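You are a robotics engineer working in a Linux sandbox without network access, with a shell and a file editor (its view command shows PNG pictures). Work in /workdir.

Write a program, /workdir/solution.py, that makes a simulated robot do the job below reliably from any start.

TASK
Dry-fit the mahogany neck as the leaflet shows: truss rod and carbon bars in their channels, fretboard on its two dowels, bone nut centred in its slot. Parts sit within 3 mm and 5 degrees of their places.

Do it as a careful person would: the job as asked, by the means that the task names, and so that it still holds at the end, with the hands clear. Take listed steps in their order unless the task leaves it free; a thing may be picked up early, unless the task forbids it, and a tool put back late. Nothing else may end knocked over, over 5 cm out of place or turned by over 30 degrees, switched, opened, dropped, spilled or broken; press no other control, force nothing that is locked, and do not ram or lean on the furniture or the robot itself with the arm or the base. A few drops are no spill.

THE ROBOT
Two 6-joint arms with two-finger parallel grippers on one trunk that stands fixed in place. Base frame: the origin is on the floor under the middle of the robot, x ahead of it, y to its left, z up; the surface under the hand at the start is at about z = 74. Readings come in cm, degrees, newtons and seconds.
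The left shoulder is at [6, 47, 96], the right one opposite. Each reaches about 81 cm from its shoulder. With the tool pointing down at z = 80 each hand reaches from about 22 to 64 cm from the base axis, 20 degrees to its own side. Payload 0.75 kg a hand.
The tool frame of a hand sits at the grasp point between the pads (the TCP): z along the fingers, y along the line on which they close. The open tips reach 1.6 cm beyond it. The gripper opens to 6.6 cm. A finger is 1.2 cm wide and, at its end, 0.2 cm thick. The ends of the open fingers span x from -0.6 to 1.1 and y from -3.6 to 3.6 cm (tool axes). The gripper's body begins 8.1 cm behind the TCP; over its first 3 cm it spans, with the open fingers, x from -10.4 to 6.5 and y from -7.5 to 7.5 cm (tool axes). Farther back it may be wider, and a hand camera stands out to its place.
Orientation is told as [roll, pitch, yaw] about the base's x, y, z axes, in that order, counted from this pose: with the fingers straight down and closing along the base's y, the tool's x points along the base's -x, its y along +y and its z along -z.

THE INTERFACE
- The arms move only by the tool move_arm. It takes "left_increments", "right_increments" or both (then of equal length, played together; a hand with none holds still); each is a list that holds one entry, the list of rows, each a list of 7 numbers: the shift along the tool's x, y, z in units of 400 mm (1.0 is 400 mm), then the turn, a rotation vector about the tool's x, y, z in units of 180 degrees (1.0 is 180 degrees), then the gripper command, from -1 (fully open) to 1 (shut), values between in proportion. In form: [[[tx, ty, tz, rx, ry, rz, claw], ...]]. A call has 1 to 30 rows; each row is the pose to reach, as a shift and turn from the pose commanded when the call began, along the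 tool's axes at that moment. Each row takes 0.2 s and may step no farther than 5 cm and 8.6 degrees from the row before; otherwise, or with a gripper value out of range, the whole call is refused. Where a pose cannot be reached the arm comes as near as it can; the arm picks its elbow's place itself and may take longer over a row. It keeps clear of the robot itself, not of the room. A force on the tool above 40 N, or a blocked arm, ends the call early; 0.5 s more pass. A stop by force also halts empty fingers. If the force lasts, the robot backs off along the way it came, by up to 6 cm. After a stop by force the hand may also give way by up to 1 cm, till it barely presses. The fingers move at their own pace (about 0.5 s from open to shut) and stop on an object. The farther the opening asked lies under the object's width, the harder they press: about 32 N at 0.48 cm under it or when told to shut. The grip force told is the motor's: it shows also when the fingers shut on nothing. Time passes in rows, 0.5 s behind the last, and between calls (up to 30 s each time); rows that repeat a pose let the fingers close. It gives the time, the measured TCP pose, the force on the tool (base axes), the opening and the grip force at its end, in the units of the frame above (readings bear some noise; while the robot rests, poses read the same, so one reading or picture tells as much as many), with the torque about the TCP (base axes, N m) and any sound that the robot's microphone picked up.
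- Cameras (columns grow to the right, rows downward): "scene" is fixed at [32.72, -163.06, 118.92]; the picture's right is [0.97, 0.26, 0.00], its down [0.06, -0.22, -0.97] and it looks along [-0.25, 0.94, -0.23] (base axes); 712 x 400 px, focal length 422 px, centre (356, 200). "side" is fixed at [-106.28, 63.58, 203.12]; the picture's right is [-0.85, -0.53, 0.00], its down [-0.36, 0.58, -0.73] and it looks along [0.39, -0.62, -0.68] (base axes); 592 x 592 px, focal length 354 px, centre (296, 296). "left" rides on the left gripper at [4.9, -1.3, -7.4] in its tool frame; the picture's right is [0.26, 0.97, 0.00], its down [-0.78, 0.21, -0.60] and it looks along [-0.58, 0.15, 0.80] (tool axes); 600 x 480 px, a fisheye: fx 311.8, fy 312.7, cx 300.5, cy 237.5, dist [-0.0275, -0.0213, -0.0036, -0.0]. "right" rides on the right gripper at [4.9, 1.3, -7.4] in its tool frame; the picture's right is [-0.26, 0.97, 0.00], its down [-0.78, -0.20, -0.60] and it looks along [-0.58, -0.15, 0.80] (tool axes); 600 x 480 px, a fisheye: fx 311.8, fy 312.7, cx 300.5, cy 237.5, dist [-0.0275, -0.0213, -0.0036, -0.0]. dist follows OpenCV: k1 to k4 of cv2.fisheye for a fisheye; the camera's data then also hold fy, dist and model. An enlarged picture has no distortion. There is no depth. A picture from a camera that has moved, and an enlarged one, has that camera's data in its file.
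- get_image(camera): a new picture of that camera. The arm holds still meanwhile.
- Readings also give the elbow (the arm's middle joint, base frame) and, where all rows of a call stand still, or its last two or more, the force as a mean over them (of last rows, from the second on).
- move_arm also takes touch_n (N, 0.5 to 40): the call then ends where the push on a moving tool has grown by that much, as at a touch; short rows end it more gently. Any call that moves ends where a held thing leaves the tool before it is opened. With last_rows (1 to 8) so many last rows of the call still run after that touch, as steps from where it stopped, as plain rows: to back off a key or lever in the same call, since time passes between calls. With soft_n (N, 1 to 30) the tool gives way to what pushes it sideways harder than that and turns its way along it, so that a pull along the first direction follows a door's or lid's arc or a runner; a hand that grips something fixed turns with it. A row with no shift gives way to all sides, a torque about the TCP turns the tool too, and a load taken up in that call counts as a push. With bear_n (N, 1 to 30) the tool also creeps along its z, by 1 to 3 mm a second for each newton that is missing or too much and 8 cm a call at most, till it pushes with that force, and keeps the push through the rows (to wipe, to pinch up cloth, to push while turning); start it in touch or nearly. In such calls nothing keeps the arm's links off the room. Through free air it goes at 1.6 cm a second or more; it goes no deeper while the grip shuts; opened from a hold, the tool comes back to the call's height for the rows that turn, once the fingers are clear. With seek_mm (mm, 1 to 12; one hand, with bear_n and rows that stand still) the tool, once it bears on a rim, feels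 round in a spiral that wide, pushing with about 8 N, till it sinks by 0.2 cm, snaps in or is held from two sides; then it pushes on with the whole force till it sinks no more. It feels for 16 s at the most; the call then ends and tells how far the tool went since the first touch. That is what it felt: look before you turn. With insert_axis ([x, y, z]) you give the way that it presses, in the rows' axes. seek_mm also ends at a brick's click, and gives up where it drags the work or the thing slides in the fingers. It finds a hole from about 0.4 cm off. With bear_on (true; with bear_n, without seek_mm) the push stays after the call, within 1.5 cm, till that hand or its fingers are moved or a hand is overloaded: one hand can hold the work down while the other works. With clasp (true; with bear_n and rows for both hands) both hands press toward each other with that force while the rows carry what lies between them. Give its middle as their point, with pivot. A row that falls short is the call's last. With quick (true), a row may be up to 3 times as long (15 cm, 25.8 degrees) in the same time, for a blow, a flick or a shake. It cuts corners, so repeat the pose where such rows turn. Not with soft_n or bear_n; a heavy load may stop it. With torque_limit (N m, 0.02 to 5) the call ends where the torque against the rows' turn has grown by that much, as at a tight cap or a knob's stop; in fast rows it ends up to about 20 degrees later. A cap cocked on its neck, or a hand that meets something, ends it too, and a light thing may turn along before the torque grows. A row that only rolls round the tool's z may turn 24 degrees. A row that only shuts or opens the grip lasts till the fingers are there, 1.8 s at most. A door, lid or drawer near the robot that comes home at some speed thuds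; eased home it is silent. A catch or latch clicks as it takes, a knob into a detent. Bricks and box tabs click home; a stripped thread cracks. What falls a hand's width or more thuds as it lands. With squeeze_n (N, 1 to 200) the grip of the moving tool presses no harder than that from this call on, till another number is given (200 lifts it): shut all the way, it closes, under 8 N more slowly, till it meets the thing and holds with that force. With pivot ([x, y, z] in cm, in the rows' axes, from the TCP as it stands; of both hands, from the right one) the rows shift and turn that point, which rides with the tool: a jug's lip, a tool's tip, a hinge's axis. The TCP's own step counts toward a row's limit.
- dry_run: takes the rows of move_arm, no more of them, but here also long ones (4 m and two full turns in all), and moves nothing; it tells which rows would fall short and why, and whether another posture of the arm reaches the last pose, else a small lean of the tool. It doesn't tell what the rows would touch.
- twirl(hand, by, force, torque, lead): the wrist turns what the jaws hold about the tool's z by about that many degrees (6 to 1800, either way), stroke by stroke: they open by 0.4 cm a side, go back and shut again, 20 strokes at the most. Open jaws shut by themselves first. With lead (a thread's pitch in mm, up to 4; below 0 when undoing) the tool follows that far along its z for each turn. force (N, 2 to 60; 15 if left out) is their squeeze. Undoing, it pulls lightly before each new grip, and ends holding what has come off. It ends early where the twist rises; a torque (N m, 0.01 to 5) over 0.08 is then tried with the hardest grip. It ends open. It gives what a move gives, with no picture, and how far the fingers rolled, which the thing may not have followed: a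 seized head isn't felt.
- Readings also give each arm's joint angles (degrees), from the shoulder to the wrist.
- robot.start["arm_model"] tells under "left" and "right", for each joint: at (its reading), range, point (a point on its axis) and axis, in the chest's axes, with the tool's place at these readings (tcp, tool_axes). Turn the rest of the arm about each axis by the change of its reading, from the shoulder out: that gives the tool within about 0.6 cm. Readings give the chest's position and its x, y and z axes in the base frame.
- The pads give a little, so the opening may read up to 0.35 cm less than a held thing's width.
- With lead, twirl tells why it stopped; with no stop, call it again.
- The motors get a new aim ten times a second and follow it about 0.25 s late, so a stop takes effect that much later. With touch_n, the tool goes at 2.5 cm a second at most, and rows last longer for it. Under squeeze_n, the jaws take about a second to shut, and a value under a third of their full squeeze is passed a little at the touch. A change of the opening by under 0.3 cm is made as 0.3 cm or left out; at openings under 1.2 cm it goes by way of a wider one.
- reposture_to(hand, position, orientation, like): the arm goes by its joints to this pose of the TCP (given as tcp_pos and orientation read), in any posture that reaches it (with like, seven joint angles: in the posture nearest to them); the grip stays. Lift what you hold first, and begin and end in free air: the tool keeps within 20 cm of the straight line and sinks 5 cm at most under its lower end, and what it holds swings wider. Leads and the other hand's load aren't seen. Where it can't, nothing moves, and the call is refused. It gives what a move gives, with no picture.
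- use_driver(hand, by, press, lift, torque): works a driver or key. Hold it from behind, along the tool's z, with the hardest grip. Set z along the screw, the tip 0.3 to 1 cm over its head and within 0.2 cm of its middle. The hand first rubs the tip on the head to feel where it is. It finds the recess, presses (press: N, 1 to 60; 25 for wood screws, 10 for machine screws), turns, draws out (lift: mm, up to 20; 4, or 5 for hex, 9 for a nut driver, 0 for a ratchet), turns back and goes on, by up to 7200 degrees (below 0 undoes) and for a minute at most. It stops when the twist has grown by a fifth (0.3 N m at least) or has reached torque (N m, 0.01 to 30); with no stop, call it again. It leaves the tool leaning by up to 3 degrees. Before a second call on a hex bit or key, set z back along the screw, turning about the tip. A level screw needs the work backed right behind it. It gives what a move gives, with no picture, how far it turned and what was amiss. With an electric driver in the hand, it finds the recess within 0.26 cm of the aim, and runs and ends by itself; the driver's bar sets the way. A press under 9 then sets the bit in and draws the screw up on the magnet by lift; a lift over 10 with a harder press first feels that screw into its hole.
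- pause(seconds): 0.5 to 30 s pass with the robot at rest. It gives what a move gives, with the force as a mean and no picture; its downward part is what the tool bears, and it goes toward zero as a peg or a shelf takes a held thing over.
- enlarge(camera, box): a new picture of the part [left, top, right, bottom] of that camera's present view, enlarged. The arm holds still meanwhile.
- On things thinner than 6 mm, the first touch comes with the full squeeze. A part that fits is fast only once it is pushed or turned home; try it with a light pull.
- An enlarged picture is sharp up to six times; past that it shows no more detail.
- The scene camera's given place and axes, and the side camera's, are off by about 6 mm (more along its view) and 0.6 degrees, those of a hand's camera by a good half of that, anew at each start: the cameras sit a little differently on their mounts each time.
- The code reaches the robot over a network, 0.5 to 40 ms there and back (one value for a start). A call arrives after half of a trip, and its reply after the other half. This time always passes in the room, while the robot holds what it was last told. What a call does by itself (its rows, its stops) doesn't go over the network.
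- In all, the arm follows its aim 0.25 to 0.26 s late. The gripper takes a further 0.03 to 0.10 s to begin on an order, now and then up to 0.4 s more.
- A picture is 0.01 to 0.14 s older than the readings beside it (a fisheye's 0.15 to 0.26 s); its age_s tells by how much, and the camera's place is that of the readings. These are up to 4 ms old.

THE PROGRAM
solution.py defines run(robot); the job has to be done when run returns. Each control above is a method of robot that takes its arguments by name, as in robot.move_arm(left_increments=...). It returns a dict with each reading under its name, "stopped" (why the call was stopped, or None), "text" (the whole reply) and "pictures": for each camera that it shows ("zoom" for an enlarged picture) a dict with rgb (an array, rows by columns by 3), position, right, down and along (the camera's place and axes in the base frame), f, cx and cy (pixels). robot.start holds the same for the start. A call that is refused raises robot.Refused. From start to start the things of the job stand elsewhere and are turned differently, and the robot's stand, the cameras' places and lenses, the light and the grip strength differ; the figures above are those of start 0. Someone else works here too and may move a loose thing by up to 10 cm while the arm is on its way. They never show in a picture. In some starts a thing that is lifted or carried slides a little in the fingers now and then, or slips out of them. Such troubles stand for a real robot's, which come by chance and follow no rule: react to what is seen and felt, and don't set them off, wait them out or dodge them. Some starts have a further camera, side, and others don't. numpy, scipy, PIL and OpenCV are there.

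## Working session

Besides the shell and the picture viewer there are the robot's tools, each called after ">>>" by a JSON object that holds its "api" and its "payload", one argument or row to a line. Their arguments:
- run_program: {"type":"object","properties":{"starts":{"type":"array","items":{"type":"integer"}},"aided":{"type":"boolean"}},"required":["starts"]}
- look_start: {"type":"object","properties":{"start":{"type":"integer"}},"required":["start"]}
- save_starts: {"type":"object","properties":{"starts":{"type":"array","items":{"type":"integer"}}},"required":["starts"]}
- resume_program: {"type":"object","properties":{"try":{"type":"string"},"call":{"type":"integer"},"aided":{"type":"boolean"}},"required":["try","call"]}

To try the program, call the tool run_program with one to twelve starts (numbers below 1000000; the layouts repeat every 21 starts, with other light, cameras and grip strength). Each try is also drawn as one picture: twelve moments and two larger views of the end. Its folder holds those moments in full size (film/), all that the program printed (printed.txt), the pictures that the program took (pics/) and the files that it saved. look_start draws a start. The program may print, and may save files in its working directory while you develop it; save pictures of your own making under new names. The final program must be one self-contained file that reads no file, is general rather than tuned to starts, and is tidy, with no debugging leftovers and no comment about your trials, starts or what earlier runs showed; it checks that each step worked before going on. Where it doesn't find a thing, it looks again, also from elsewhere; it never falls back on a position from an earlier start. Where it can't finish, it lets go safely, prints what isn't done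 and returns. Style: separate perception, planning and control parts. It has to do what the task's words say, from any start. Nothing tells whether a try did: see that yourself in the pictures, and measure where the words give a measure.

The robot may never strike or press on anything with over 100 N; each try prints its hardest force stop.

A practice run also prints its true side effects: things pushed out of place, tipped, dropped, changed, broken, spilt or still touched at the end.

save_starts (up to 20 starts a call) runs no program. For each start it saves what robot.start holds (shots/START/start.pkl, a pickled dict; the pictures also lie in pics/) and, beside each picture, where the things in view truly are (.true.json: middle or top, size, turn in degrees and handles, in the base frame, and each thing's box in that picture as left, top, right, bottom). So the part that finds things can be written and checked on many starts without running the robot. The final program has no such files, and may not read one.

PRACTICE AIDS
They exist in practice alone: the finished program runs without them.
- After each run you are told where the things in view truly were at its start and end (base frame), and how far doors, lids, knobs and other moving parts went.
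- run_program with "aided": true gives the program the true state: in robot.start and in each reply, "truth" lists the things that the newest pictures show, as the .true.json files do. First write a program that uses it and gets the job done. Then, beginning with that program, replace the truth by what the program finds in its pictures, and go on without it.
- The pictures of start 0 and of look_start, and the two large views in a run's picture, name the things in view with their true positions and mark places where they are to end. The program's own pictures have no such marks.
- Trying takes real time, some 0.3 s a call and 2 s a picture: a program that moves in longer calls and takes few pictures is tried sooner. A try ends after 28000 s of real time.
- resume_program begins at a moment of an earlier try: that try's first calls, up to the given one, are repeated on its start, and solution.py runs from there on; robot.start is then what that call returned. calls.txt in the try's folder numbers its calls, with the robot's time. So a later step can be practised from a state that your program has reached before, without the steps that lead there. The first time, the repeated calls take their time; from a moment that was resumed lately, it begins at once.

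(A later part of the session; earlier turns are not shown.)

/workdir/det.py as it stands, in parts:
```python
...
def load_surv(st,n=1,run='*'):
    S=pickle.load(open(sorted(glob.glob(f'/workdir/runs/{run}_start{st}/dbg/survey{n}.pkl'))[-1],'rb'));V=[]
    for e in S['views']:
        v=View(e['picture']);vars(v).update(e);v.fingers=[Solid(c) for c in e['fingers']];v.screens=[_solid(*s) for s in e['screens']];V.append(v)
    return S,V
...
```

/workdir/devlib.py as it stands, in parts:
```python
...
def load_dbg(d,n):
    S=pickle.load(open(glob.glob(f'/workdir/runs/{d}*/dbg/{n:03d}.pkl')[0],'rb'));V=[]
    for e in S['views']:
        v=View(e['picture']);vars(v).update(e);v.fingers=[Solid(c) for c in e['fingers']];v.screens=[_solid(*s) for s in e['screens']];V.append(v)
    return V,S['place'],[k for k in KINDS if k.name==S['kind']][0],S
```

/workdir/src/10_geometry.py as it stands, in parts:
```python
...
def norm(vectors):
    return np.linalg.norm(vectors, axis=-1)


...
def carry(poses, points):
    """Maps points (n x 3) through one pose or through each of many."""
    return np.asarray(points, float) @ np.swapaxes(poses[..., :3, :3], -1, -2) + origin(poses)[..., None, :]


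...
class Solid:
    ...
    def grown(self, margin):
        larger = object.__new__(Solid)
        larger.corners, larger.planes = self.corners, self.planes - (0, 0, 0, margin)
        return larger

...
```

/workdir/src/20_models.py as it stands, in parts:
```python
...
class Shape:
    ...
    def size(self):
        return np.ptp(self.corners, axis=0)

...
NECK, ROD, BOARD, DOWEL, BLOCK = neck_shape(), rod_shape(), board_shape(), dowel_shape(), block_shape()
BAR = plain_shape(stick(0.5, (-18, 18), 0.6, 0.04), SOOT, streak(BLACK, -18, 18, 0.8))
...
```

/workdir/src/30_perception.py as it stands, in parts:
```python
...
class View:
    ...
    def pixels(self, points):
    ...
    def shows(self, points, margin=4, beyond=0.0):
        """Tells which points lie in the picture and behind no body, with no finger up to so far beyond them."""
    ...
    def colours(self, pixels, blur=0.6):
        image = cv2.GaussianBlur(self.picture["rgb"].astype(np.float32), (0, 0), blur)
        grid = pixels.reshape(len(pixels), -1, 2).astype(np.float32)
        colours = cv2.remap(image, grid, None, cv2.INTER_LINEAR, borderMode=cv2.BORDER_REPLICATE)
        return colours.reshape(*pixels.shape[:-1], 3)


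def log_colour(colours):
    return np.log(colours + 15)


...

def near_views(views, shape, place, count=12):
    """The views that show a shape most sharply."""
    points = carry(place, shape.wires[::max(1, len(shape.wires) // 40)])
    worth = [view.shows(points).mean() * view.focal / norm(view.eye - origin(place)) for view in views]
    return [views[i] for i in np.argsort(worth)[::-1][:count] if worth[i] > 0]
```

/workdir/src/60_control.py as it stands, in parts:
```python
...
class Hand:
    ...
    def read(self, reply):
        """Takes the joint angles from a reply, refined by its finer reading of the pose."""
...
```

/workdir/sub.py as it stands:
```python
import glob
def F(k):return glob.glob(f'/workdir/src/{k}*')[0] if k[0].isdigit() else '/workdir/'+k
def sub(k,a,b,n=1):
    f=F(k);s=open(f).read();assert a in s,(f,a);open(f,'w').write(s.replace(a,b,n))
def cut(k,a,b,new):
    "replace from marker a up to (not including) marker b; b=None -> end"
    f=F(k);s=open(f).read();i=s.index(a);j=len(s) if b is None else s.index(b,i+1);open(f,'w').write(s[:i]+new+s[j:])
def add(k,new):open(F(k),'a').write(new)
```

View /workdir/v/a.png

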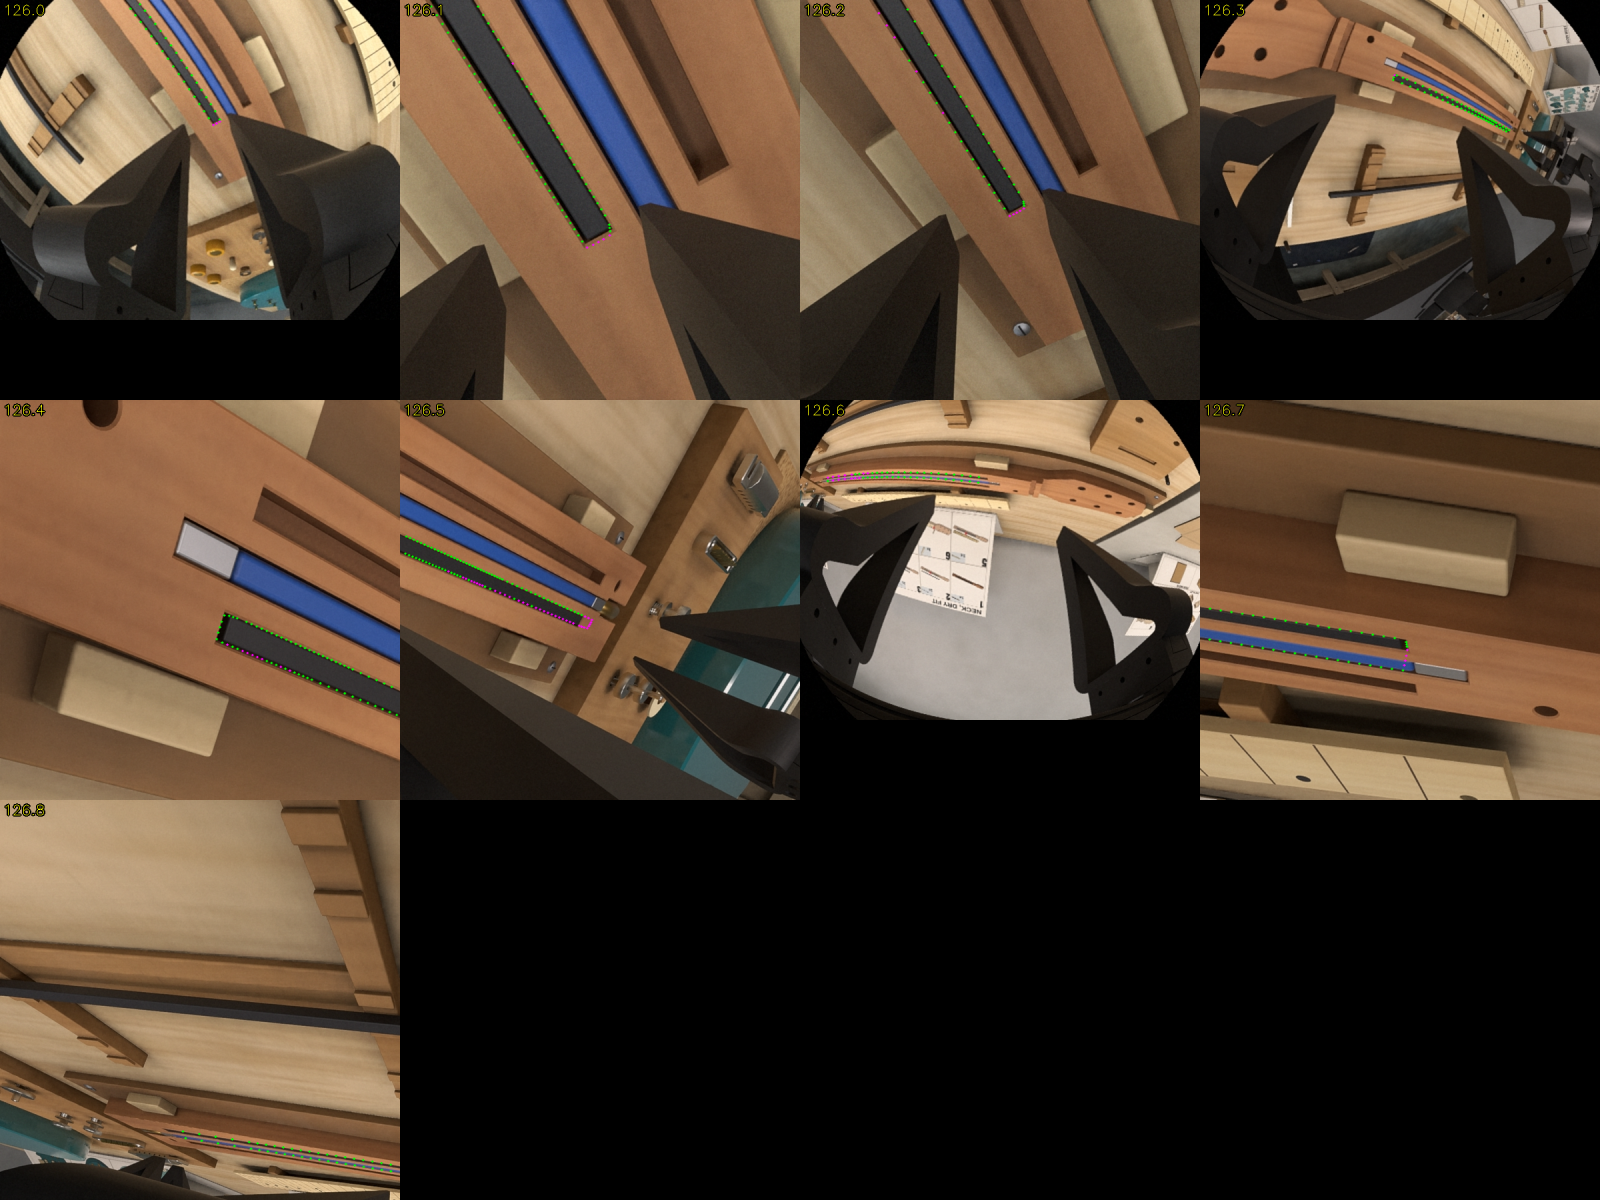

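```bash
cd /workdir; sed -n '/^\[134 /,/Setback/p' runs/035_start1/out.txt | grep -vE "  look" | sed -E 's/ d \[.*\] w/ w/; s/measure carbon bar/m/' | cut -c1-200 | head -42; sed -n 700,722p runs/035_start1/calls.txt | cut -c1-200; cat src/40_calibration.py | sed -n 1,70p
```

```text
[134 c474 1173s] plan carbon bar right cost 1.2 tip [0 -1.53 0.13] z [0 0.34 -0.94] y [1 0 0] q [50 36 97 23 30 127] [35 62 43 18 63 120] to (1.15 -8.56 2.80) y-0.0
[138 c493 1200s] m sup 1.00/841 x 1.00/7 (-17.17 -8.83 1.75) y-4.5 p0.0 r-0.1 w 3.29 T[-17.1 -8.9 1.7] y-4 t0
      land 10/-4 82/-17 26/-17 18/-25 5/-3      land 14/8 5/-11 6/-7 18/19 17/8 15/-1 15/9 11/9 9/-9 8/-8
[139 c509 1222s] gripped 0.38 33N
[143 c524 1256s] m sup 0.92/315 x 0.63/30 (1.08 -9.68 4.88) y-0.9 p-3.1 r1.8 w 0.38 T[1.1 -9.6 4.7] y0 t3
      land 14/-32 39/-47 10/50 11/-10
[147 c540 1287s] m sup 0.92/302 x 0.60/30 (1.20 -8.94 4.39) y-0.3 p-3.7 r-1.1 w 0.38 T[1.2 -8.8 4.2] y0 t3
      land 14/-43 17/-52 17/-21 9/27 6/-25 12/-43 13/-15 11/-17 11/-28 2/-17
[148 c549 1308s] hover [-0.02 -0.02 0.26] [-0.02 -0.02 0.32]
[152 c561 1330s] m sup 0.89/339 x 0.73/26 (1.14 -8.84 3.59) y0.4 p-0.8 r-1.2 w 0.38 T[1.2 -8.8 3.6] y1 t2
[153 c561 1330s] OFFSETS [-0.12 -0.28 0.54] [0.11 -0.27 1.04]
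      land 27/-63 34/-66 12/27
[157 c577 1361s] m sup 0.80/323 x 0.60/30 (0.98 -8.85 4.28) y-0.3 p-0.8 r-0.2 w 0.38 T[1 -8.8 4.1] y0 t1
      land 14/-29 15/19 21/-31
[161 c591 1383s] m sup 0.89/325 x 0.70/30 (1.12 -8.97 4.64) y-0.4 p-3.1 r0.0 w 0.38 T[1.2 -8.9 4.5] y0 t3
      land 24/-50 19/39 23/-116 23/65 11/12 12/-18 9/9 13/-5 6/17
[162 c599 1402s] hover [-0.16 -0.06 0.03] [-0.14 -0.06 -0.02]
[166 c612 1434s] m sup 0.90/313 x 0.58/26 (1.33 -8.63 3.52) y0.6 p-0.6 r0.2 w 0.38 T[1.3 -8.6 3.4] y1 t1
[167 c612 1434s] OFFSETS [-0.01 -0.07 0.53] [0.36 -0.06 0.9]
      land 8/-69 24/-87 23/-26 34/-111 45/83 32/-106 35/102 13/-50 21/52
[171 c635 1482s] m sup 0.91/310 x 0.77/30 (1.20 -8.97 4.17) y0.1 p-0.6 r-0.8 w 0.38 T[1.2 -8.9 4.1] y0 t2
      land 23/75 9/68 8/62 11/58 17/48 22/39 13/110 9/-68 13/-54 7/-34 6/-14 17/-40 8/16
[172 c647 1511s] hover [-0.13 0.08 0.26] [-0.13 0.06 -0.01]
[176 c660 1544s] m sup 0.89/234 x 0.65/20 (1.13 -8.77 3.21) y-0.1 p-0.4 r-0.3 w 0.38 T[1.1 -8.6 3.1] y0 t2
[177 c660 1544s] OFFSETS [0.02 -0.21 0.27] [-0.05 -0.21 0.56]
[181 c673 1581s] m sup 0.83/238 x 0.87/23 (1.18 -8.55 3.26) y0.1 p-0.4 r-0.3 w 0.38 T[1.2 -8.5 3.1] y0 t2
[182 c673 1581s] OFFSETS [-0.01 0.01 0.35] [0.07 0.01 0.57]
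[186 c686 1619s] m sup 0.84/239 x 0.87/23 (1.20 -8.56 3.25) y0.2 p-0.3 r-0.1 w 0.38 T[1.2 -8.5 3.1] y0 t1
[187 c686 1619s] OFFSETS [-0.02 0.01 0.34] [0.11 0.01 0.56]
      land 30/-92 19/31 32/93 11/-103 22/62 29/55 28/47 22/-79 39/109 17/-7
[191 c710 1667s] m sup 0.96/334 x 0.93/30 (1.29 -8.79 4.51) y-0.2 p-0.1 r-0.5 w 0.38 T[1.2 -8.7 4.5] y0 t2
      land 105/-584 54/235 75/213 104/204 50/186 15/134 15/46 29/126
[192 c719 1688s] HALT right  [-20.4, -16.1, 7.9] ['right hand out of reach, approached as far as the arm can'] tip [1.54 -9.63 10.34]
Setback: the right arm stopped: right hand out of reach, approached as far as the arm can.
700 1083.4 s move_arm
701 1083.4 s get_image
702 1083.5 s enlarge
703 1090.3 s move_arm
704 1093.7 s move_arm
705 1094.6 s move_arm
706 1094.7 s get_image
707 1094.7 s enlarge
708 1094.8 s enlarge
709 1095.2 s get_image
710 1095.2 s enlarge
711 1097.0 s move_arm
712 1099.2 s move_arm
713 1101.3 s move_arm
714 1103.5 s move_arm
715 1105.6 s move_arm
716 1107.8 s move_arm
717 1109.9 s move_arm
718 1112.1 s move_arm
719 1113.0 s move_arm
720 1114.0 s move_arm
721 1115.3 s move_arm
722 1116.2 s move_arm
# ======================================================================================================
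# Calibration: the arms' kinematics, and how the true pose of a hand follows from its readings
# ======================================================================================================
JOINTS = [0, 1, 3, 4, 5, 6]


class Linkage:
    """The ideal kinematics of an arm with a spherical wrist, in the base frame."""

    def __init__(self, model, chest):
        points, axes = np.array(model["point"])[JOINTS] + chest, np.array(model["axis"])[JOINTS]
        tool = frame(np.array(model["tcp"]) + chest, *model["tool_axes"])
        self.shoulder, self.crank = points[1], 0.0
        self.upper, self.fore, self.hand = norm(np.diff([*points[[1, 2, 4]], origin(tool)], axis=0))
        q = self.inverse(tool)
        self.signs = np.sign(dot(self.chain(q)[2], axes))
        self.crank = q[1] - self.signs[1] * model["at"][1] * DEG

    def chain(self, q):
        """The tool's pose, and a point on and the direction of each joint's axis."""
        swing = turn(q[..., 0], Z)
        forearm = swing @ turn(q[..., 1] + q[..., 2], Y)
        rolled = forearm @ turn(q[..., 3], Z)
        tool = rolled @ turn(q[..., 4], Y) @ turn(q[..., 5], Z)
        elbow = self.shoulder + self.upper * (swing @ turn(q[..., 1] + self.crank, Y))[..., 2]
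        wrist = elbow + self.fore * forearm[..., 2]
        points = np.broadcast_arrays(self.shoulder, self.shoulder, elbow, wrist, wrist, wrist)
        axes = swing[..., 2], swing[..., 1], swing[..., 1], forearm[..., 2], rolled[..., 1], tool[..., 2]
        return pose(wrist + self.hand * tool[..., 2], tool), np.stack(points, axis=-2), np.stack(axes, axis=-2)

    def forward(self, q):
        return self.chain(q)[0]

    def jacobian(self, q):
        tool, points, axes = self.chain(q)
        return np.hstack([np.cross(axes, origin(tool) - points), axes]).T

    def inverse(self, tool):
        """Joint angles with the elbow up and the wrist bent down; a pose too far away gets a straight elbow."""
        way = origin(tool) - self.hand * tool[..., :3, 2] - self.shoulder
        swing = np.arctan2(way[..., 1], way[..., 0])
        cosine = (dot(way, way) - self.upper ** 2 - self.fore ** 2) / (2 * self.upper * self.fore)
        bend = np.arccos(np.clip(cosine, -1, 1))
        lean = np.arctan2(norm(way[..., :2]), way[..., 2])
        lean = lean - np.arctan2(self.fore * np.sin(bend), self.upper + self.fore * cosine.clip(-1, 1))
        rest = turn(-lean - bend, Y) @ turn(-swing, Z) @ tool[..., :3, :3]
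        wrist = (np.arctan2(rest[..., 1, 2], rest[..., 0, 2]), np.arccos(rest[..., 2, 2].clip(-1, 1)),
                 np.arctan2(rest[..., 2, 1], -rest[..., 2, 0]))
        return np.stack([swing, lean - self.crank, bend + self.crank, *wrist], axis=-1)


class Calibration:
    """Maps joint readings to the true tool pose in the neck frame, and learns from every look at the neck.

    The model has a base pose, joint offsets, sag under gravity and a tool offset. What it leaves over is
    interpolated between looks from similar postures. Old looks count less, since the neck may get nudged.
    """
    PRIOR = np.r_[spread((8, 8, 0.7), (0.4, 0.4, 8)), spread(2.5 * DEG, 2.5), np.array([0.4, 0.4, 2, 2]) * DEG / 40,
                  spread(0.08, 0.15)]
    LOCAL = np.diag(spread(0.05, 0.1) ** 2)
    NOISE = np.diag(spread(0.012, 0.03) ** 2)
    AGEING = np.diag(spread(0.012, 0.02) ** 2)

    def __init__(self, linkage, base):
        self.linkage, self.base = linkage, base
        self.values, self.covariance = np.zeros(len(self.PRIOR)), np.diag(self.PRIOR ** 2)
        self.postures, self.tools, self.errors, self.weights = np.zeros((0, 6)), [], [], np.zeros((0, 6))

    def mounting(self, values=None):
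        values = self.values if values is None else values
```

```bash
cd /workdir; export OPENBLAS_NUM_THREADS=1; cat hooks.py | sed -n 1,46p | cut -c1-220; sed -n 55,120p hooks.py | cut -c1-220; grep -E "^\[1(8[3-9]|9[0-2]) " runs/035_start1/out.txt | cut -c1-200
```

```text
import sys,pickle,time,os,traceback
sys.stdout=open('out.txt','w',buffering=1)
np.set_printoptions(precision=2,suppress=True,linewidth=200)
cv2.setNumThreads(1)
try:
    import ctypes
        for _n in('scipy_openblas_set_num_threads64_','scipy_openblas_set_num_threads','openblas_set_num_threads'):
            if hasattr(ctypes.CDLL(_l),_n):getattr(ctypes.CDLL(_l),_n)(1)
except Exception as _e:print(_e)
T0=time.time();os.makedirs('dbg',exist_ok=True);NOTE=[0]
def _l(v,n=2):return '['+' '.join('%g'%(round(x,n)+0) for x in np.ravel(v))+']'
def _tw(t):return _l(t[:3])+_l(t[3:]/DEG,1)
def _pp(p):return '(%.2f %.2f %.2f) y%.1f p%.1f r%.1f'%(*origin(p),np.arctan2(-p[0,1],p[1,1])/DEG,np.arcsin(p[2,1].clip(-1,1))/DEG,np.arcsin(-p[2,0].clip(-1,1))/DEG) if p is not None else 'None'
def _vd(v):return vars(v)|dict(screens=[(s.corners,s.planes) for s in v.screens],fingers=[f.corners for f in v.fingers])
def _say(*a):
    if LAND[0]:print();LAND[0]=0
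    print(f'[{NOTE[0]:3d} c{CALLS[0]} {time.time()-T0:.0f}s]',*a)
def _note(self,kind,*a):
    if kind=='land':
        k,m=a
        if k==0:print('      land',end='')
        print(' %.0f'%(abs(m[:,:2]).max()*100)+'/%.0f'%(m[np.abs(m[:,2]).argmax(),2]*100),end='');LAND[0]=1;return
    if kind=='sank':print('   sank %.0fN%s'%(a[0],_l(a[1])),end='');LAND[0]=1;return
    if kind=='state':
        pickle.dump(dict(hands=[{k:v for k,v in vars(h).items() if k not in('robot','partner','linkage','calibration','held')}|dict(cal={k:v for k,v in vars(h.calibration).items() if k!='linkage'}) for h in self.hands],p
    if kind=='noway':
        h,G=a;_say('NOWAY',h.side,'q',(h.q/DEG).round(),'other',(h.partner.q/DEG).round(),[(h.calibration.joints(g)/DEG).round().tolist() for g in G[:2]],origin(G[0]) if G else '');return
    if LAND[0]:print();LAND[0]=0
    NOTE[0]+=1
    if kind in('look','first'):
        hand,views,fit=a[:3];t=tw(twist_between(np.eye(4),fit.place,origin(hand.tool)))
        _say(f'  {kind} {hand.side} n{len(views)} sup {fit.support:.2f}/{fit.count} x {fit.cross_support:.2f}/{fit.cross_count} d',t,np.round(a[3:],2),'eye',views[0].eye.round(0))
    elif kind in('measure','inspect'):
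        hand,views,fit,p=a;k=p if kind=='inspect' else p.kind
        d=_tw(twist_between(p.place,fit.place,origin(p.place))) if kind=='measure' else ''
        _say(f'{kind} {k.name} sup {fit.support:.2f}/{fit.count} x {fit.cross_support:.2f}/{fit.cross_count}',_pp(fit.place),'d',d,'w %.2f'%hand.opening,_true(k,fit.place))
        pickle.dump(dict(views=[_vd(v) for v in views],place=fit.place,kind=k.name,guess=getattr(p,'place',None)),open(f'dbg/{NOTE[0]:03d}.pkl','wb'))
    elif kind=='mount':_say('mount',_tw(a[0]),a[1:])
    elif kind=='found':_say('found',a[0].kind.name,_pp(a[0].place))
    elif kind=='candidate':_say('  cand',a[0].name,'%.2f q%.2f/%d'%(a[1],a[2].quality,a[2].count),_pp(a[2].place))
    elif kind=='plan':
        p,t=a
        if not t.hand:return _say('plan',p.kind.name,'NONE')
        g=t.grasp['tool'];J=t.hand.calibration.joints
        _say('plan',p.kind.name,t.hand.side,'cost %.1f'%t.cost,'tip',_l(point(g,TIP)),'z',_l(g[:3,2]),'y',_l(g[:3,1]),'q',_l(J(t.start@g)/DEG,0),_l(J(t.goal@g)/DEG,0),'to',_pp(t.goal).split(' p')[0])
Workshop.note=_note;Hand.note=_note;Fitter.PATIENCE=3
class _Robot:
    def __init__(s,r):s._r=r;s.start=r.start;s.Refused=r.Refused
    def __getattr__(s,n):
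        CALLS[0]+=1;f=getattr(s._r,n)
        def g(**k):
            r=f(**k);t=r.get('truth')
            if t and r.get('pictures'):_truth(t)
            return r
        return g
TR={};NECK0=[]
def _truth(t):
    t=t['things'] if isinstance(t,dict) else t
    for nm in('truss rod','carbon bar','black dowel','dotted fretboard','top nut','mahogany neck'):
        L=[e for e in t if e['name'].endswith(nm)]
        if L:TR[nm]=(CALLS[0],L)
    if not NECK0 and 'mahogany neck' in TR:NECK0.append(TR['mahogany neck'][1][0])
def _true(k,place):
    L=[v for n,v in TR.items() if n.endswith(k.name)]
    if not L or 'mahogany neck' not in TR:return ''
    n=TR['mahogany neck'][1][0];c=np.array(n['centre']);R=turn(-(n['yaw']+90)*DEG,Z)
    P=[(R@(e['centre']-c)+(0,0,c[2]-74),e) for e in L[0][1]];p,e=min(P,key=lambda x:norm(x[0]-origin(place)))
    m=c-NECK0[0]['centre']
    return 'T%s y%d t%d'%(_l(p,1),e['yaw']-n['yaw'],e['tilt'])+(' old' if CALLS[0]-L[0][0]>3 else '')+(' NECK%s %d'%(_l(m,1),n['yaw']-NECK0[0]['yaw']) if abs(m).max()>.15 or n['yaw']!=NECK0[0]['yaw'] else '')
_run=run
_init=Workshop.__init__;_stock0=Workshop.take_stock
def _resume(path):
    "dev: continue from a pickled state (file runs/RUN/dbg/state_CALL.pkl)"
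    S=pickle.load(open(path,'rb'));CALLS[0]=int(path.split('_')[-1][:-4])
    def init(self,robot):
        robot.start=pickle.load(open(os.path.dirname(path)+'/start.pkl','rb'));_init(self,robot)
        for h,d in zip(self.hands,S['hands']):vars(h.calibration).update(d.pop('cal'));vars(h).update(d)
        for p,(a,b) in zip(self.parts,S['parts']):p.place,p.goal=a,b
        self.leaflet=Solid(S['leaflet']);self.stands={s:p for s,p in zip((BLOCK,ROD_REST,BOARD_REST),S['stands']) if p is not None};self.surveys=S['surveys']
    def stock(self):Workshop.take_stock=_stock0
    Workshop.__init__=init;Workshop.take_stock=stock
def run(robot):
    robot=_Robot(robot)
    if robot.start.get('truth'):_truth(robot.start['truth'])
    if 'arm_model' not in robot.start or CALLS[0] or os.path.exists('/workdir/resume.txt'):_resume(open('/workdir/resume.txt').read().strip())
    else:pickle.dump(robot.start,open('dbg/start.pkl','wb'))
    try:_run(robot)
    except Exception:print();print(traceback.format_exc())
    _say('END')
_survey0=Workshop.survey
def _survey(self):
    V=_survey0(self)
    pickle.dump(dict(views=[_vd(v) for v in V],mounting=[h.calibration.mounting() for h in self.hands],parts=[(p.place,p.goal) for p in self.parts]),open(f'dbg/survey{self.surveys}.pkl','wb'))
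    return V
Workshop.survey=_survey
[183 c679 1597s]   look left n3 sup 0.86/861 x 0.95/65 d [-0.03 -0.12  0.03  0.12 -0.02  0.13] [0.17] eye [-19.   5.  20.]
[184 c684 1616s]   look left n2 sup 0.84/505 x 0.92/60 d [ 0.06 -0.06  0.03 -0.05  0.06  0.03] [0.17] eye [ 3.  9. 23.]
[185 c686 1618s]   look right n2 sup 0.91/313 x 0.00/0 d [ 0.05 -0.02 -0.01  0.04  0.11  0.  ] [0.16] eye [ 2. -8. 13.]
[186 c686 1619s] measure carbon bar sup 0.84/239 x 0.87/23 (1.20 -8.56 3.25) y0.2 p-0.3 r-0.1 d [-0.05 -0.02 0][0.2 0 0.1] w 0.38 T[1.2 -8.5 3.1] y0 t1
[187 c686 1619s] OFFSETS [-0.02 0.01 0.34] [0.11 0.01 0.56]
[188 c702 1651s]   look left n2 sup 0.89/558 x 0.87/62 d [-0.14 -0.01  0.03 -0.11 -0.37 -0.01] [0.17] eye [ 4. 15. 22.]
[189 c708 1664s]   look left n3 sup 0.94/843 x 0.81/53 d [-0.12 -0.02 -0.01  0.05 -0.17 -0.02] [0.16] eye [-10.  12.  20.]
[190 c710 1666s]   look right n2 sup 0.99/309 x 0.00/0 d [-0.03 -0.04  0.07  0.   -0.77 -0.01] [0.16] eye [ 2. -7. 14.]
[191 c710 1667s] measure carbon bar sup 0.96/334 x 0.93/30 (1.29 -8.79 4.51) y-0.2 p-0.1 r-0.5 d [0.08 -0.04 0][2.6 -0.5 -0.3] w 0.38 T[1.2 -8.7 4.5] y0 t2
[192 c719 1688s] HALT right  [-20.4, -16.1, 7.9] ['right hand out of reach, approached as far as the arm can'] tip [1.54 -9.63 10.34]
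```

```bash
cd /workdir; export OPENBLAS_NUM_THREADS=1; sed -n 1,94p src/30_perception.py; sed -n 1,63p src/20_models.py | grep -nE "^[A-Z_, ]+ =|^def |^class "; grep -n "class Solid" -A62 src/10_geometry.py | grep -E "def |\"\"\""; cat dev.py | head -30
```

```text
# ======================================================================================================
# Perception: fits the models' edges to pictures, and searches pictures for the neck and the parts
# ======================================================================================================
class View:
    """One picture, with its lens, its camera's place and the bodies that hide something in it.

    Its doubt is the covariance of that place, for twists about the frame's origin. The fingers are in the camera's frame.
    """

    def __init__(self, picture):
        self.picture = picture
        self.height, self.width = picture["rgb"].shape[:2]
        self.focal = picture["f"]
        self.reported = frame(picture["position"], picture["right"], picture["down"], picture["along"])
        self.place = self.reported
        self.doubt = np.zeros((6, 6))
        self.q = None
        self.fingers = []
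        self.screens = []

    @property
    def eye(self):
        return origin(self.place)

    def pixels(self, points):
        local = (points - self.eye) @ self.place[:3, :3]
        lens = self.picture
        if lens.get("model") == "fisheye":
            radius = np.maximum(norm(local[..., :2]), 1e-9)
            angle = np.arctan2(radius, local[..., 2])
            bent = angle * np.polyval([*lens["dist"][::-1], 1], np.minimum(angle, 1.2) ** 2)
            flat = local[..., :2] * (bent / radius)[..., None] * (lens["f"], lens["fy"])
        else:
            flat = local[..., :2] / np.maximum(local[..., 2:], 1e-3) * lens["f"]
        return flat + (lens["cx"] - 0.5, lens["cy"] - 0.5)

    def shows(self, points, margin=4, beyond=0.0):
        """Tells which points lie in the picture and behind no body, with no finger up to so far beyond them."""
        pixels, sight = self.pixels(points), unit(points - self.eye)
        seen = np.all((pixels > margin) & (pixels < (self.width - margin, self.height - margin)), axis=-1)
        seen &= sight @ self.place[:3, 2] > 0.55
        for finger in self.fingers:
            seen[seen] = ~finger.at(self.place).hides(self.eye, (points + beyond * sight)[seen], 0.04)
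        for solid in self.screens:
            seen[seen] = ~solid.hides(self.eye, points[seen], -0.05)
        return seen

    def colours(self, pixels, blur=0.6):
        image = cv2.GaussianBlur(self.picture["rgb"].astype(np.float32), (0, 0), blur)
        grid = pixels.reshape(len(pixels), -1, 2).astype(np.float32)
        colours = cv2.remap(image, grid, None, cv2.INTER_LINEAR, borderMode=cv2.BORDER_REPLICATE)
        return colours.reshape(*pixels.shape[:-1], 3)


def log_colour(colours):
    return np.log(colours + 15)


def placed(edges, place):
    moved = edges.copy()
    moved["point"] = carry(place, edges["point"])
    for name in ("tangent", "inward", "faces"):
        moved[name] = edges[name] @ place[:3, :3].T
    return moved


def visible_edges(view, shape, place):
    """The samples of a shape that a view should show."""
    eye = point(inverse(place), view.eye)
    edges = shape.edges[shape.edges["spacing"] * view.focal >= shape.gap * norm(shape.edges["point"] - eye)]
    sight = unit(edges["point"] - eye)
    facing = dot(edges["faces"], sight[:, None]) < 0
    edges = edges[(facing[:, 0] != facing[:, 1]) & (abs(dot(sight, edges["tangent"])) < 0.97)]
    edges = edges[view.shows(carry(place, edges["point"]), beyond=4)]
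    for solid in shape.solids:
        edges = edges[~solid.hides(eye, edges["point"], -0.04)]
    return edges


@dataclass
class Matches:
    """Model points, each with the plane through the camera and the picture edge found for it."""
    points: np.ndarray
    eyes: np.ndarray
    normals: np.ndarray
    pixel: np.ndarray
    found: np.ndarray
    crosswise: np.ndarray

    def misses(self, place):
        return dot(carry(place, self.points) - self.eyes, self.normals)

    def slopes(self, place, pivot):
        return np.hstack([self.normals, np.cross(carry(place, self.points) - pivot, self.normals)])
5:LIGHT = np.array([0.55, 0.4, 0.05])
6:DARK = -LIGHT
7:SOOT = np.array([-1.0, 0.0, 0.8])
8:BLUE = np.array([-0.6, 0.0, 0.6])
9:PALE = np.array([-1.0, 0.0, 1.1])
10:ANY = np.zeros(3)
11:BLACK, AZURE, WHITE, BROWN = range(4)
12:EDGE = np.dtype([("point", float, 3), ("tangent", float, 3), ("inward", float, 3), ("contrast", float, 3),
16:def edge_samples(points, tangent, inward, contrast, faces, spacing):
23:def line(start, end, inward, contrast, faces=(Z, -Z)):
35:def ring(centre, radius, contrast):
41:def rectangle(xs, ys, z, contrast):
47:def silhouette(solid, contrast):
51:def creases(solid):
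56:def mirrored(edges):
109-    """A convex body."""
111-    def __init__(self, corners):
116-    def at(self, place):
121-    def grown(self, margin):
126-    def heights(self, points):
129-    def distance(self, points):
130-        """A lower bound of each point's distance; negative inside."""
133-    def hides(self, eye, points, grow):
134-        """Tells for each point whether the sight line to it passes through the body."""
141-    def ridges(self):
142-        """Yields each edge's two ends and the normals of the two faces that meet there."""
149-    def wires(self, step):
150-        """Points along the edges."""
154-def box(xs, ys, zs):
158-def stick(width, ys, height, bevel):
159-    """A bar along y whose long edges are bevelled."""
164-def slab(outline, zs):
165-    """A body that is symmetric in x, from its half widths along y."""
169-def cylinder(radius, ends, axis, sides=12):
# offline helpers: exec(open('dev.py').read())
import glob,pickle,time,sys,json,os
for _f in sorted(glob.glob('/workdir/src/*.py')):exec(compile(open(_f).read(),_f,'exec'))
exec(open('/workdir/devlib.py').read())
def _pp(p):return '(%.2f %.2f %.2f) y%.1f p%.1f r%.1f'%(*origin(p),np.arctan2(-p[0,1],p[1,1])/DEG,np.arcsin(p[2,1].clip(-1,1))/DEG,np.arcsin(-p[2,0].clip(-1,1))/DEG) if p is not None else 'None'
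```

```bash
cd /workdir; export OPENBLAS_NUM_THREADS=1; cat > /tmp/t.py <<'E'
exec(open('/workdir/dev.py').read())
import re
def core(top,ys):
    ys=np.linspace(*ys,60);return np.array([(x,y,z) for x,z in((-.1,top),(.1,top),(0,0),(0,-.6*top)) for y in ys])
for st in (1,2,5,14,15,16,17,18):
    out=[];C={'carbon bar':[],'truss rod':[]};M=[]
    for l in open(f'/workdir/runs/035_start{st}/out.txt'):
        m=re.match(r'\[ *(\d+) .*measure (carbon bar|truss rod) .*\((\S+) (\S+) (\S+)\).* w (\S+) T\[(\S+) (\S+) (\S+)\]',l)
        if not m or abs(float(m[3]))>2 or float(m[6])<1:continue
        V,p,k,S=load_dbg(f'035_start{st}',int(m[1]));bad=abs(float(m[5])-float(m[9]))>.25
        P=carry(p,core(.3,(-17.5,17.5)) if k is BAR_KIND else core(.45,(-16,19)));sh=[]
        for v in V:
            q=P[v.shows(P,beyond=4)]
            if len(q)>15:
                c=log_colour(v.colours(v.pixels(q)[None]))[0];c=c[:,2]-c[:,0]
                if not bad:C[m[2]].append(np.median(c))
                sh.append(((c>-.3)&(c<.45) if k is BAR_KIND else c>.45).mean())
            q=np.array([(x,y,3.1) for x in(-1.85,1.85) for y in range(-28,10,2)],float);q=q[v.shows(q,beyond=4)]
            if len(q)>4:c=log_colour(v.colours(v.pixels(q)[None]))[0];M.append(np.median(c[:,2]-c[:,0]))
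        out.append('%s%s%.2f/%.2f'%(k.name[0],'!' if bad else '',min(sh),np.mean(sh)))
    print(st,*out,'| bar',np.percentile(C['carbon bar'],(0,50,100)).round(2),'rod',np.percentile(C['truss rod'],(0,50,100)).round(2),'mah',np.percentile(M,(0,50,95)).round(2))
E
timeout 500 python3 /tmp/t.py
```

```text
1 t0.71/0.94 c!0.19/0.77 c!0.40/0.76 c!0.33/0.76 c!0.27/0.75 c0.24/0.66 | bar [-0.67 -0.05  0.03] rod [0.54 0.8  0.91] mah [-0.72 -0.64 -0.55]
2 t0.19/0.83 c!0.04/0.77 c!0.00/0.78 c!0.02/0.78 c!0.00/0.78 c!0.06/0.78 c0.00/0.69 c0.00/0.87 | bar [-0.47  0.02  0.04] rod [0.27 0.72 0.96] mah [-0.63 -0.6  -0.57]
5 t0.16/0.82 c0.00/0.83 c!0.00/0.77 c0.00/0.77 | bar [-0.56 -0.02  0.02] rod [0.19 0.79 0.94] mah [-0.69 -0.65 -0.61]
14 t0.20/0.82 c0.37/0.87 c!0.00/0.85 c0.21/0.79 | bar [-0.37 -0.03  0.02] rod [0.25 0.68 0.81] mah [-0.72 -0.64 -0.61]Traceback (most recent call last):
  File "/tmp/t.py", line 21, in <module>
    print(st,*out,'| bar',np.percentile(C['carbon bar'],(0,50,100)).round(2),'rod',np.percentile(C['truss rod'],(0,50,100)).round(2),'mah',np.percentile(M,(0,50,95)).round(2))
                          ~~~~~~~~~~~~~^^^^^^^^^^^^^^^^^^^^^^^^^^^^
    return _quantile_unchecked(
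        a, q, axis, out, overwrite_input, method, keepdims, weights)
    return _ureduce(a,
                    func=_quantile_ureduce_func,
    ...<5 lines>...
                    overwrite_input=overwrite_input,
                    method=method)
    r = func(a, **kwargs)
    result = _quantile(arr,
                       quantiles=q,
    ...<2 lines>...
                       out=out,
                       weights=wgt)
    slices_having_nans = np.isnan(arr[-1, ...])
                                  ~~~^^^^^^^^^
IndexError: index -1 is out of bounds for axis 0 with size 0
```

```bash
cd /workdir; export OPENBLAS_NUM_THREADS=1; python3 - <<'E'
from sub import *
sub('30','''def near_views(''','''def black_share(views, points):
    """The share of the points that are not seen to be coloured: on average over the sharp views, and in all of them at once."""
    seen, coloured = [], []
    for view in views:
        colour = log_colour(view.colours(view.pixels(points)[None]))[0]
        seen.append(view.shows(points, beyond=4) & (norm(points - view.eye) < 0.06 * view.focal))
        coloured.append(seen[-1] & (abs(colour[:, 2] - colour[:, 0]) > 0.33))
    return 1 - np.sum(coloured) / np.sum(seen) if np.any(seen) else 0.0, 1 - np.any(coloured, axis=0).mean()


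def lies_flush(views, goal, within):
    """Tells whether a carbon bar fills its channel with neither end higher than so much.

    Its edges are no guide there, since they cannot be told from the many other edges along the neck.
    """
    top = BAR.size[2] / 2
    for ys in (np.arange(-17, -8.0, 0.5), np.arange(17, 8.0, -0.5)):
        face, above = (carry(goal, list(itertools.product(xs, ys, [z]))) for xs, z in (([0], top), ((-0.18, 0.18), top + within)))
        if black_share(views, face)[0] < 0.6 or black_share(views, above)[1] > 0.7:
            return False
    return True


def near_views(''')
E
cat > /tmp/t.py <<'E'
exec(open('/workdir/dev.py').read())
import re
def rep(V,goal,w):
    o=[]
    for ys in (np.arange(-17, -8.0, 0.5), np.arange(17, 8.0, -0.5)):
        face, above = (carry(goal, list(itertools.product(xs, ys, [z]))) for xs, z in (([0], .3), ((-0.18, 0.18), .3 + w)))
        o+=['%d/%d'%(10*black_share(V,face)[0],10*black_share(V,above)[1])]
    return ','.join(o)
for st in (1,2,5,14,15,16,17,18):
    out=[]
    for l in open(f'/workdir/runs/035_start{st}/out.txt'):
        m=re.match(r'\[ *(\d+) .*measure (carbon bar) .*\((\S+) (\S+) (\S+)\).* w (\S+) T\[(\S+) (\S+) (\S+)\]',l)
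        if not m or abs(float(m[3]))>2 or float(m[9])>(3.4 if st in(1,5) else 3.0):continue
        V,p,k,S=load_dbg(f'035_start{st}',int(m[1]));goal=BAR_KIND.goals[float(m[3])<0]
        out.append('%s:%s%s'%(m[9],rep(V,goal,.25),'+' if lies_flush(V,goal,.25) else '-'))
    print(st,*out)
sys.argv=['x'];exec(open('/workdir/det.py').read())
for st,n in((15,1),(15,2),(2,2),(1,2),(17,2)):
    S,V=load_surv(st,n,'035')
    for v in V:v.screens=[s.grown(-.13) for s in NECK.solids]
    print(st,n,[rep(V,g,.6) for g in BAR_KIND.goals])
E
timeout 500 python3 /tmp/t.py
```

```text
1 3.2:8/10,9/7- 2.7:10/5,10/8- 2.7:10/10,10/5- 2.7:10/10,10/5- 2.7:10/9,10/5- 2.7:10/5,10/1+ 3.4:0/10,0/10- 3.1:0/10,10/5- 3.1:10/10,8/8- 3.1:10/10,10/8-
2 2.7:10/10,10/7- 2.7:10/5,10/7- 2.7:10/6,10/7- 2.7:10/5,10/7- 2.7:10/5,10/7- 2.7:10/10,10/2- 2.7:10/10,10/7-
5 3.4:10/10,10/6- 3.3:5/5,10/7- 3.3:5/7,10/6- 2.7:10/10,10/5- 3.4:10/10,10/6- 3.2:6/10,10/6- 2.7:10/10,10/5- 2.7:10/9,10/5-
14 2.7:0/10,10/7- 2.7:10/10,10/7- 2.7:10/0,10/3+
15 2.7:10/10,10/5- 2.7:10/10,10/5- 2.7:10/9,10/5- 2.7:10/5,10/1+ 2.7:10/4,10/3+ 2.7:10/10,10/2- 2.7:10/8,10/5- 2.7:10/8,10/5- 2.7:10/0,10/1+ 2.7:10/9,10/5-
16 2.7:10/10,10/5- 2.7:10/5,10/6+ 2.7:10/10,10/5-
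17 2.7:10/9,10/7- 2.7:10/9,10/7-
18 2.7:10/6,10/3+ 2.7:10/10,10/7- 2.7:10/9,10/5- 2.7:10/9,10/7- 2.7:10/10,10/5- 2.7:10/10,10/7-
15 1 ['0/0,0/0', '0/0,0/0']
15 2 ['0/0,0/0', '10/2,10/1']
2 2 ['0/0,0/0', '10/3,10/0']
1 2 ['0/0,0/0', '10/4,10/0']
17 2 ['10/0,10/0', '10/1,10/0']
```

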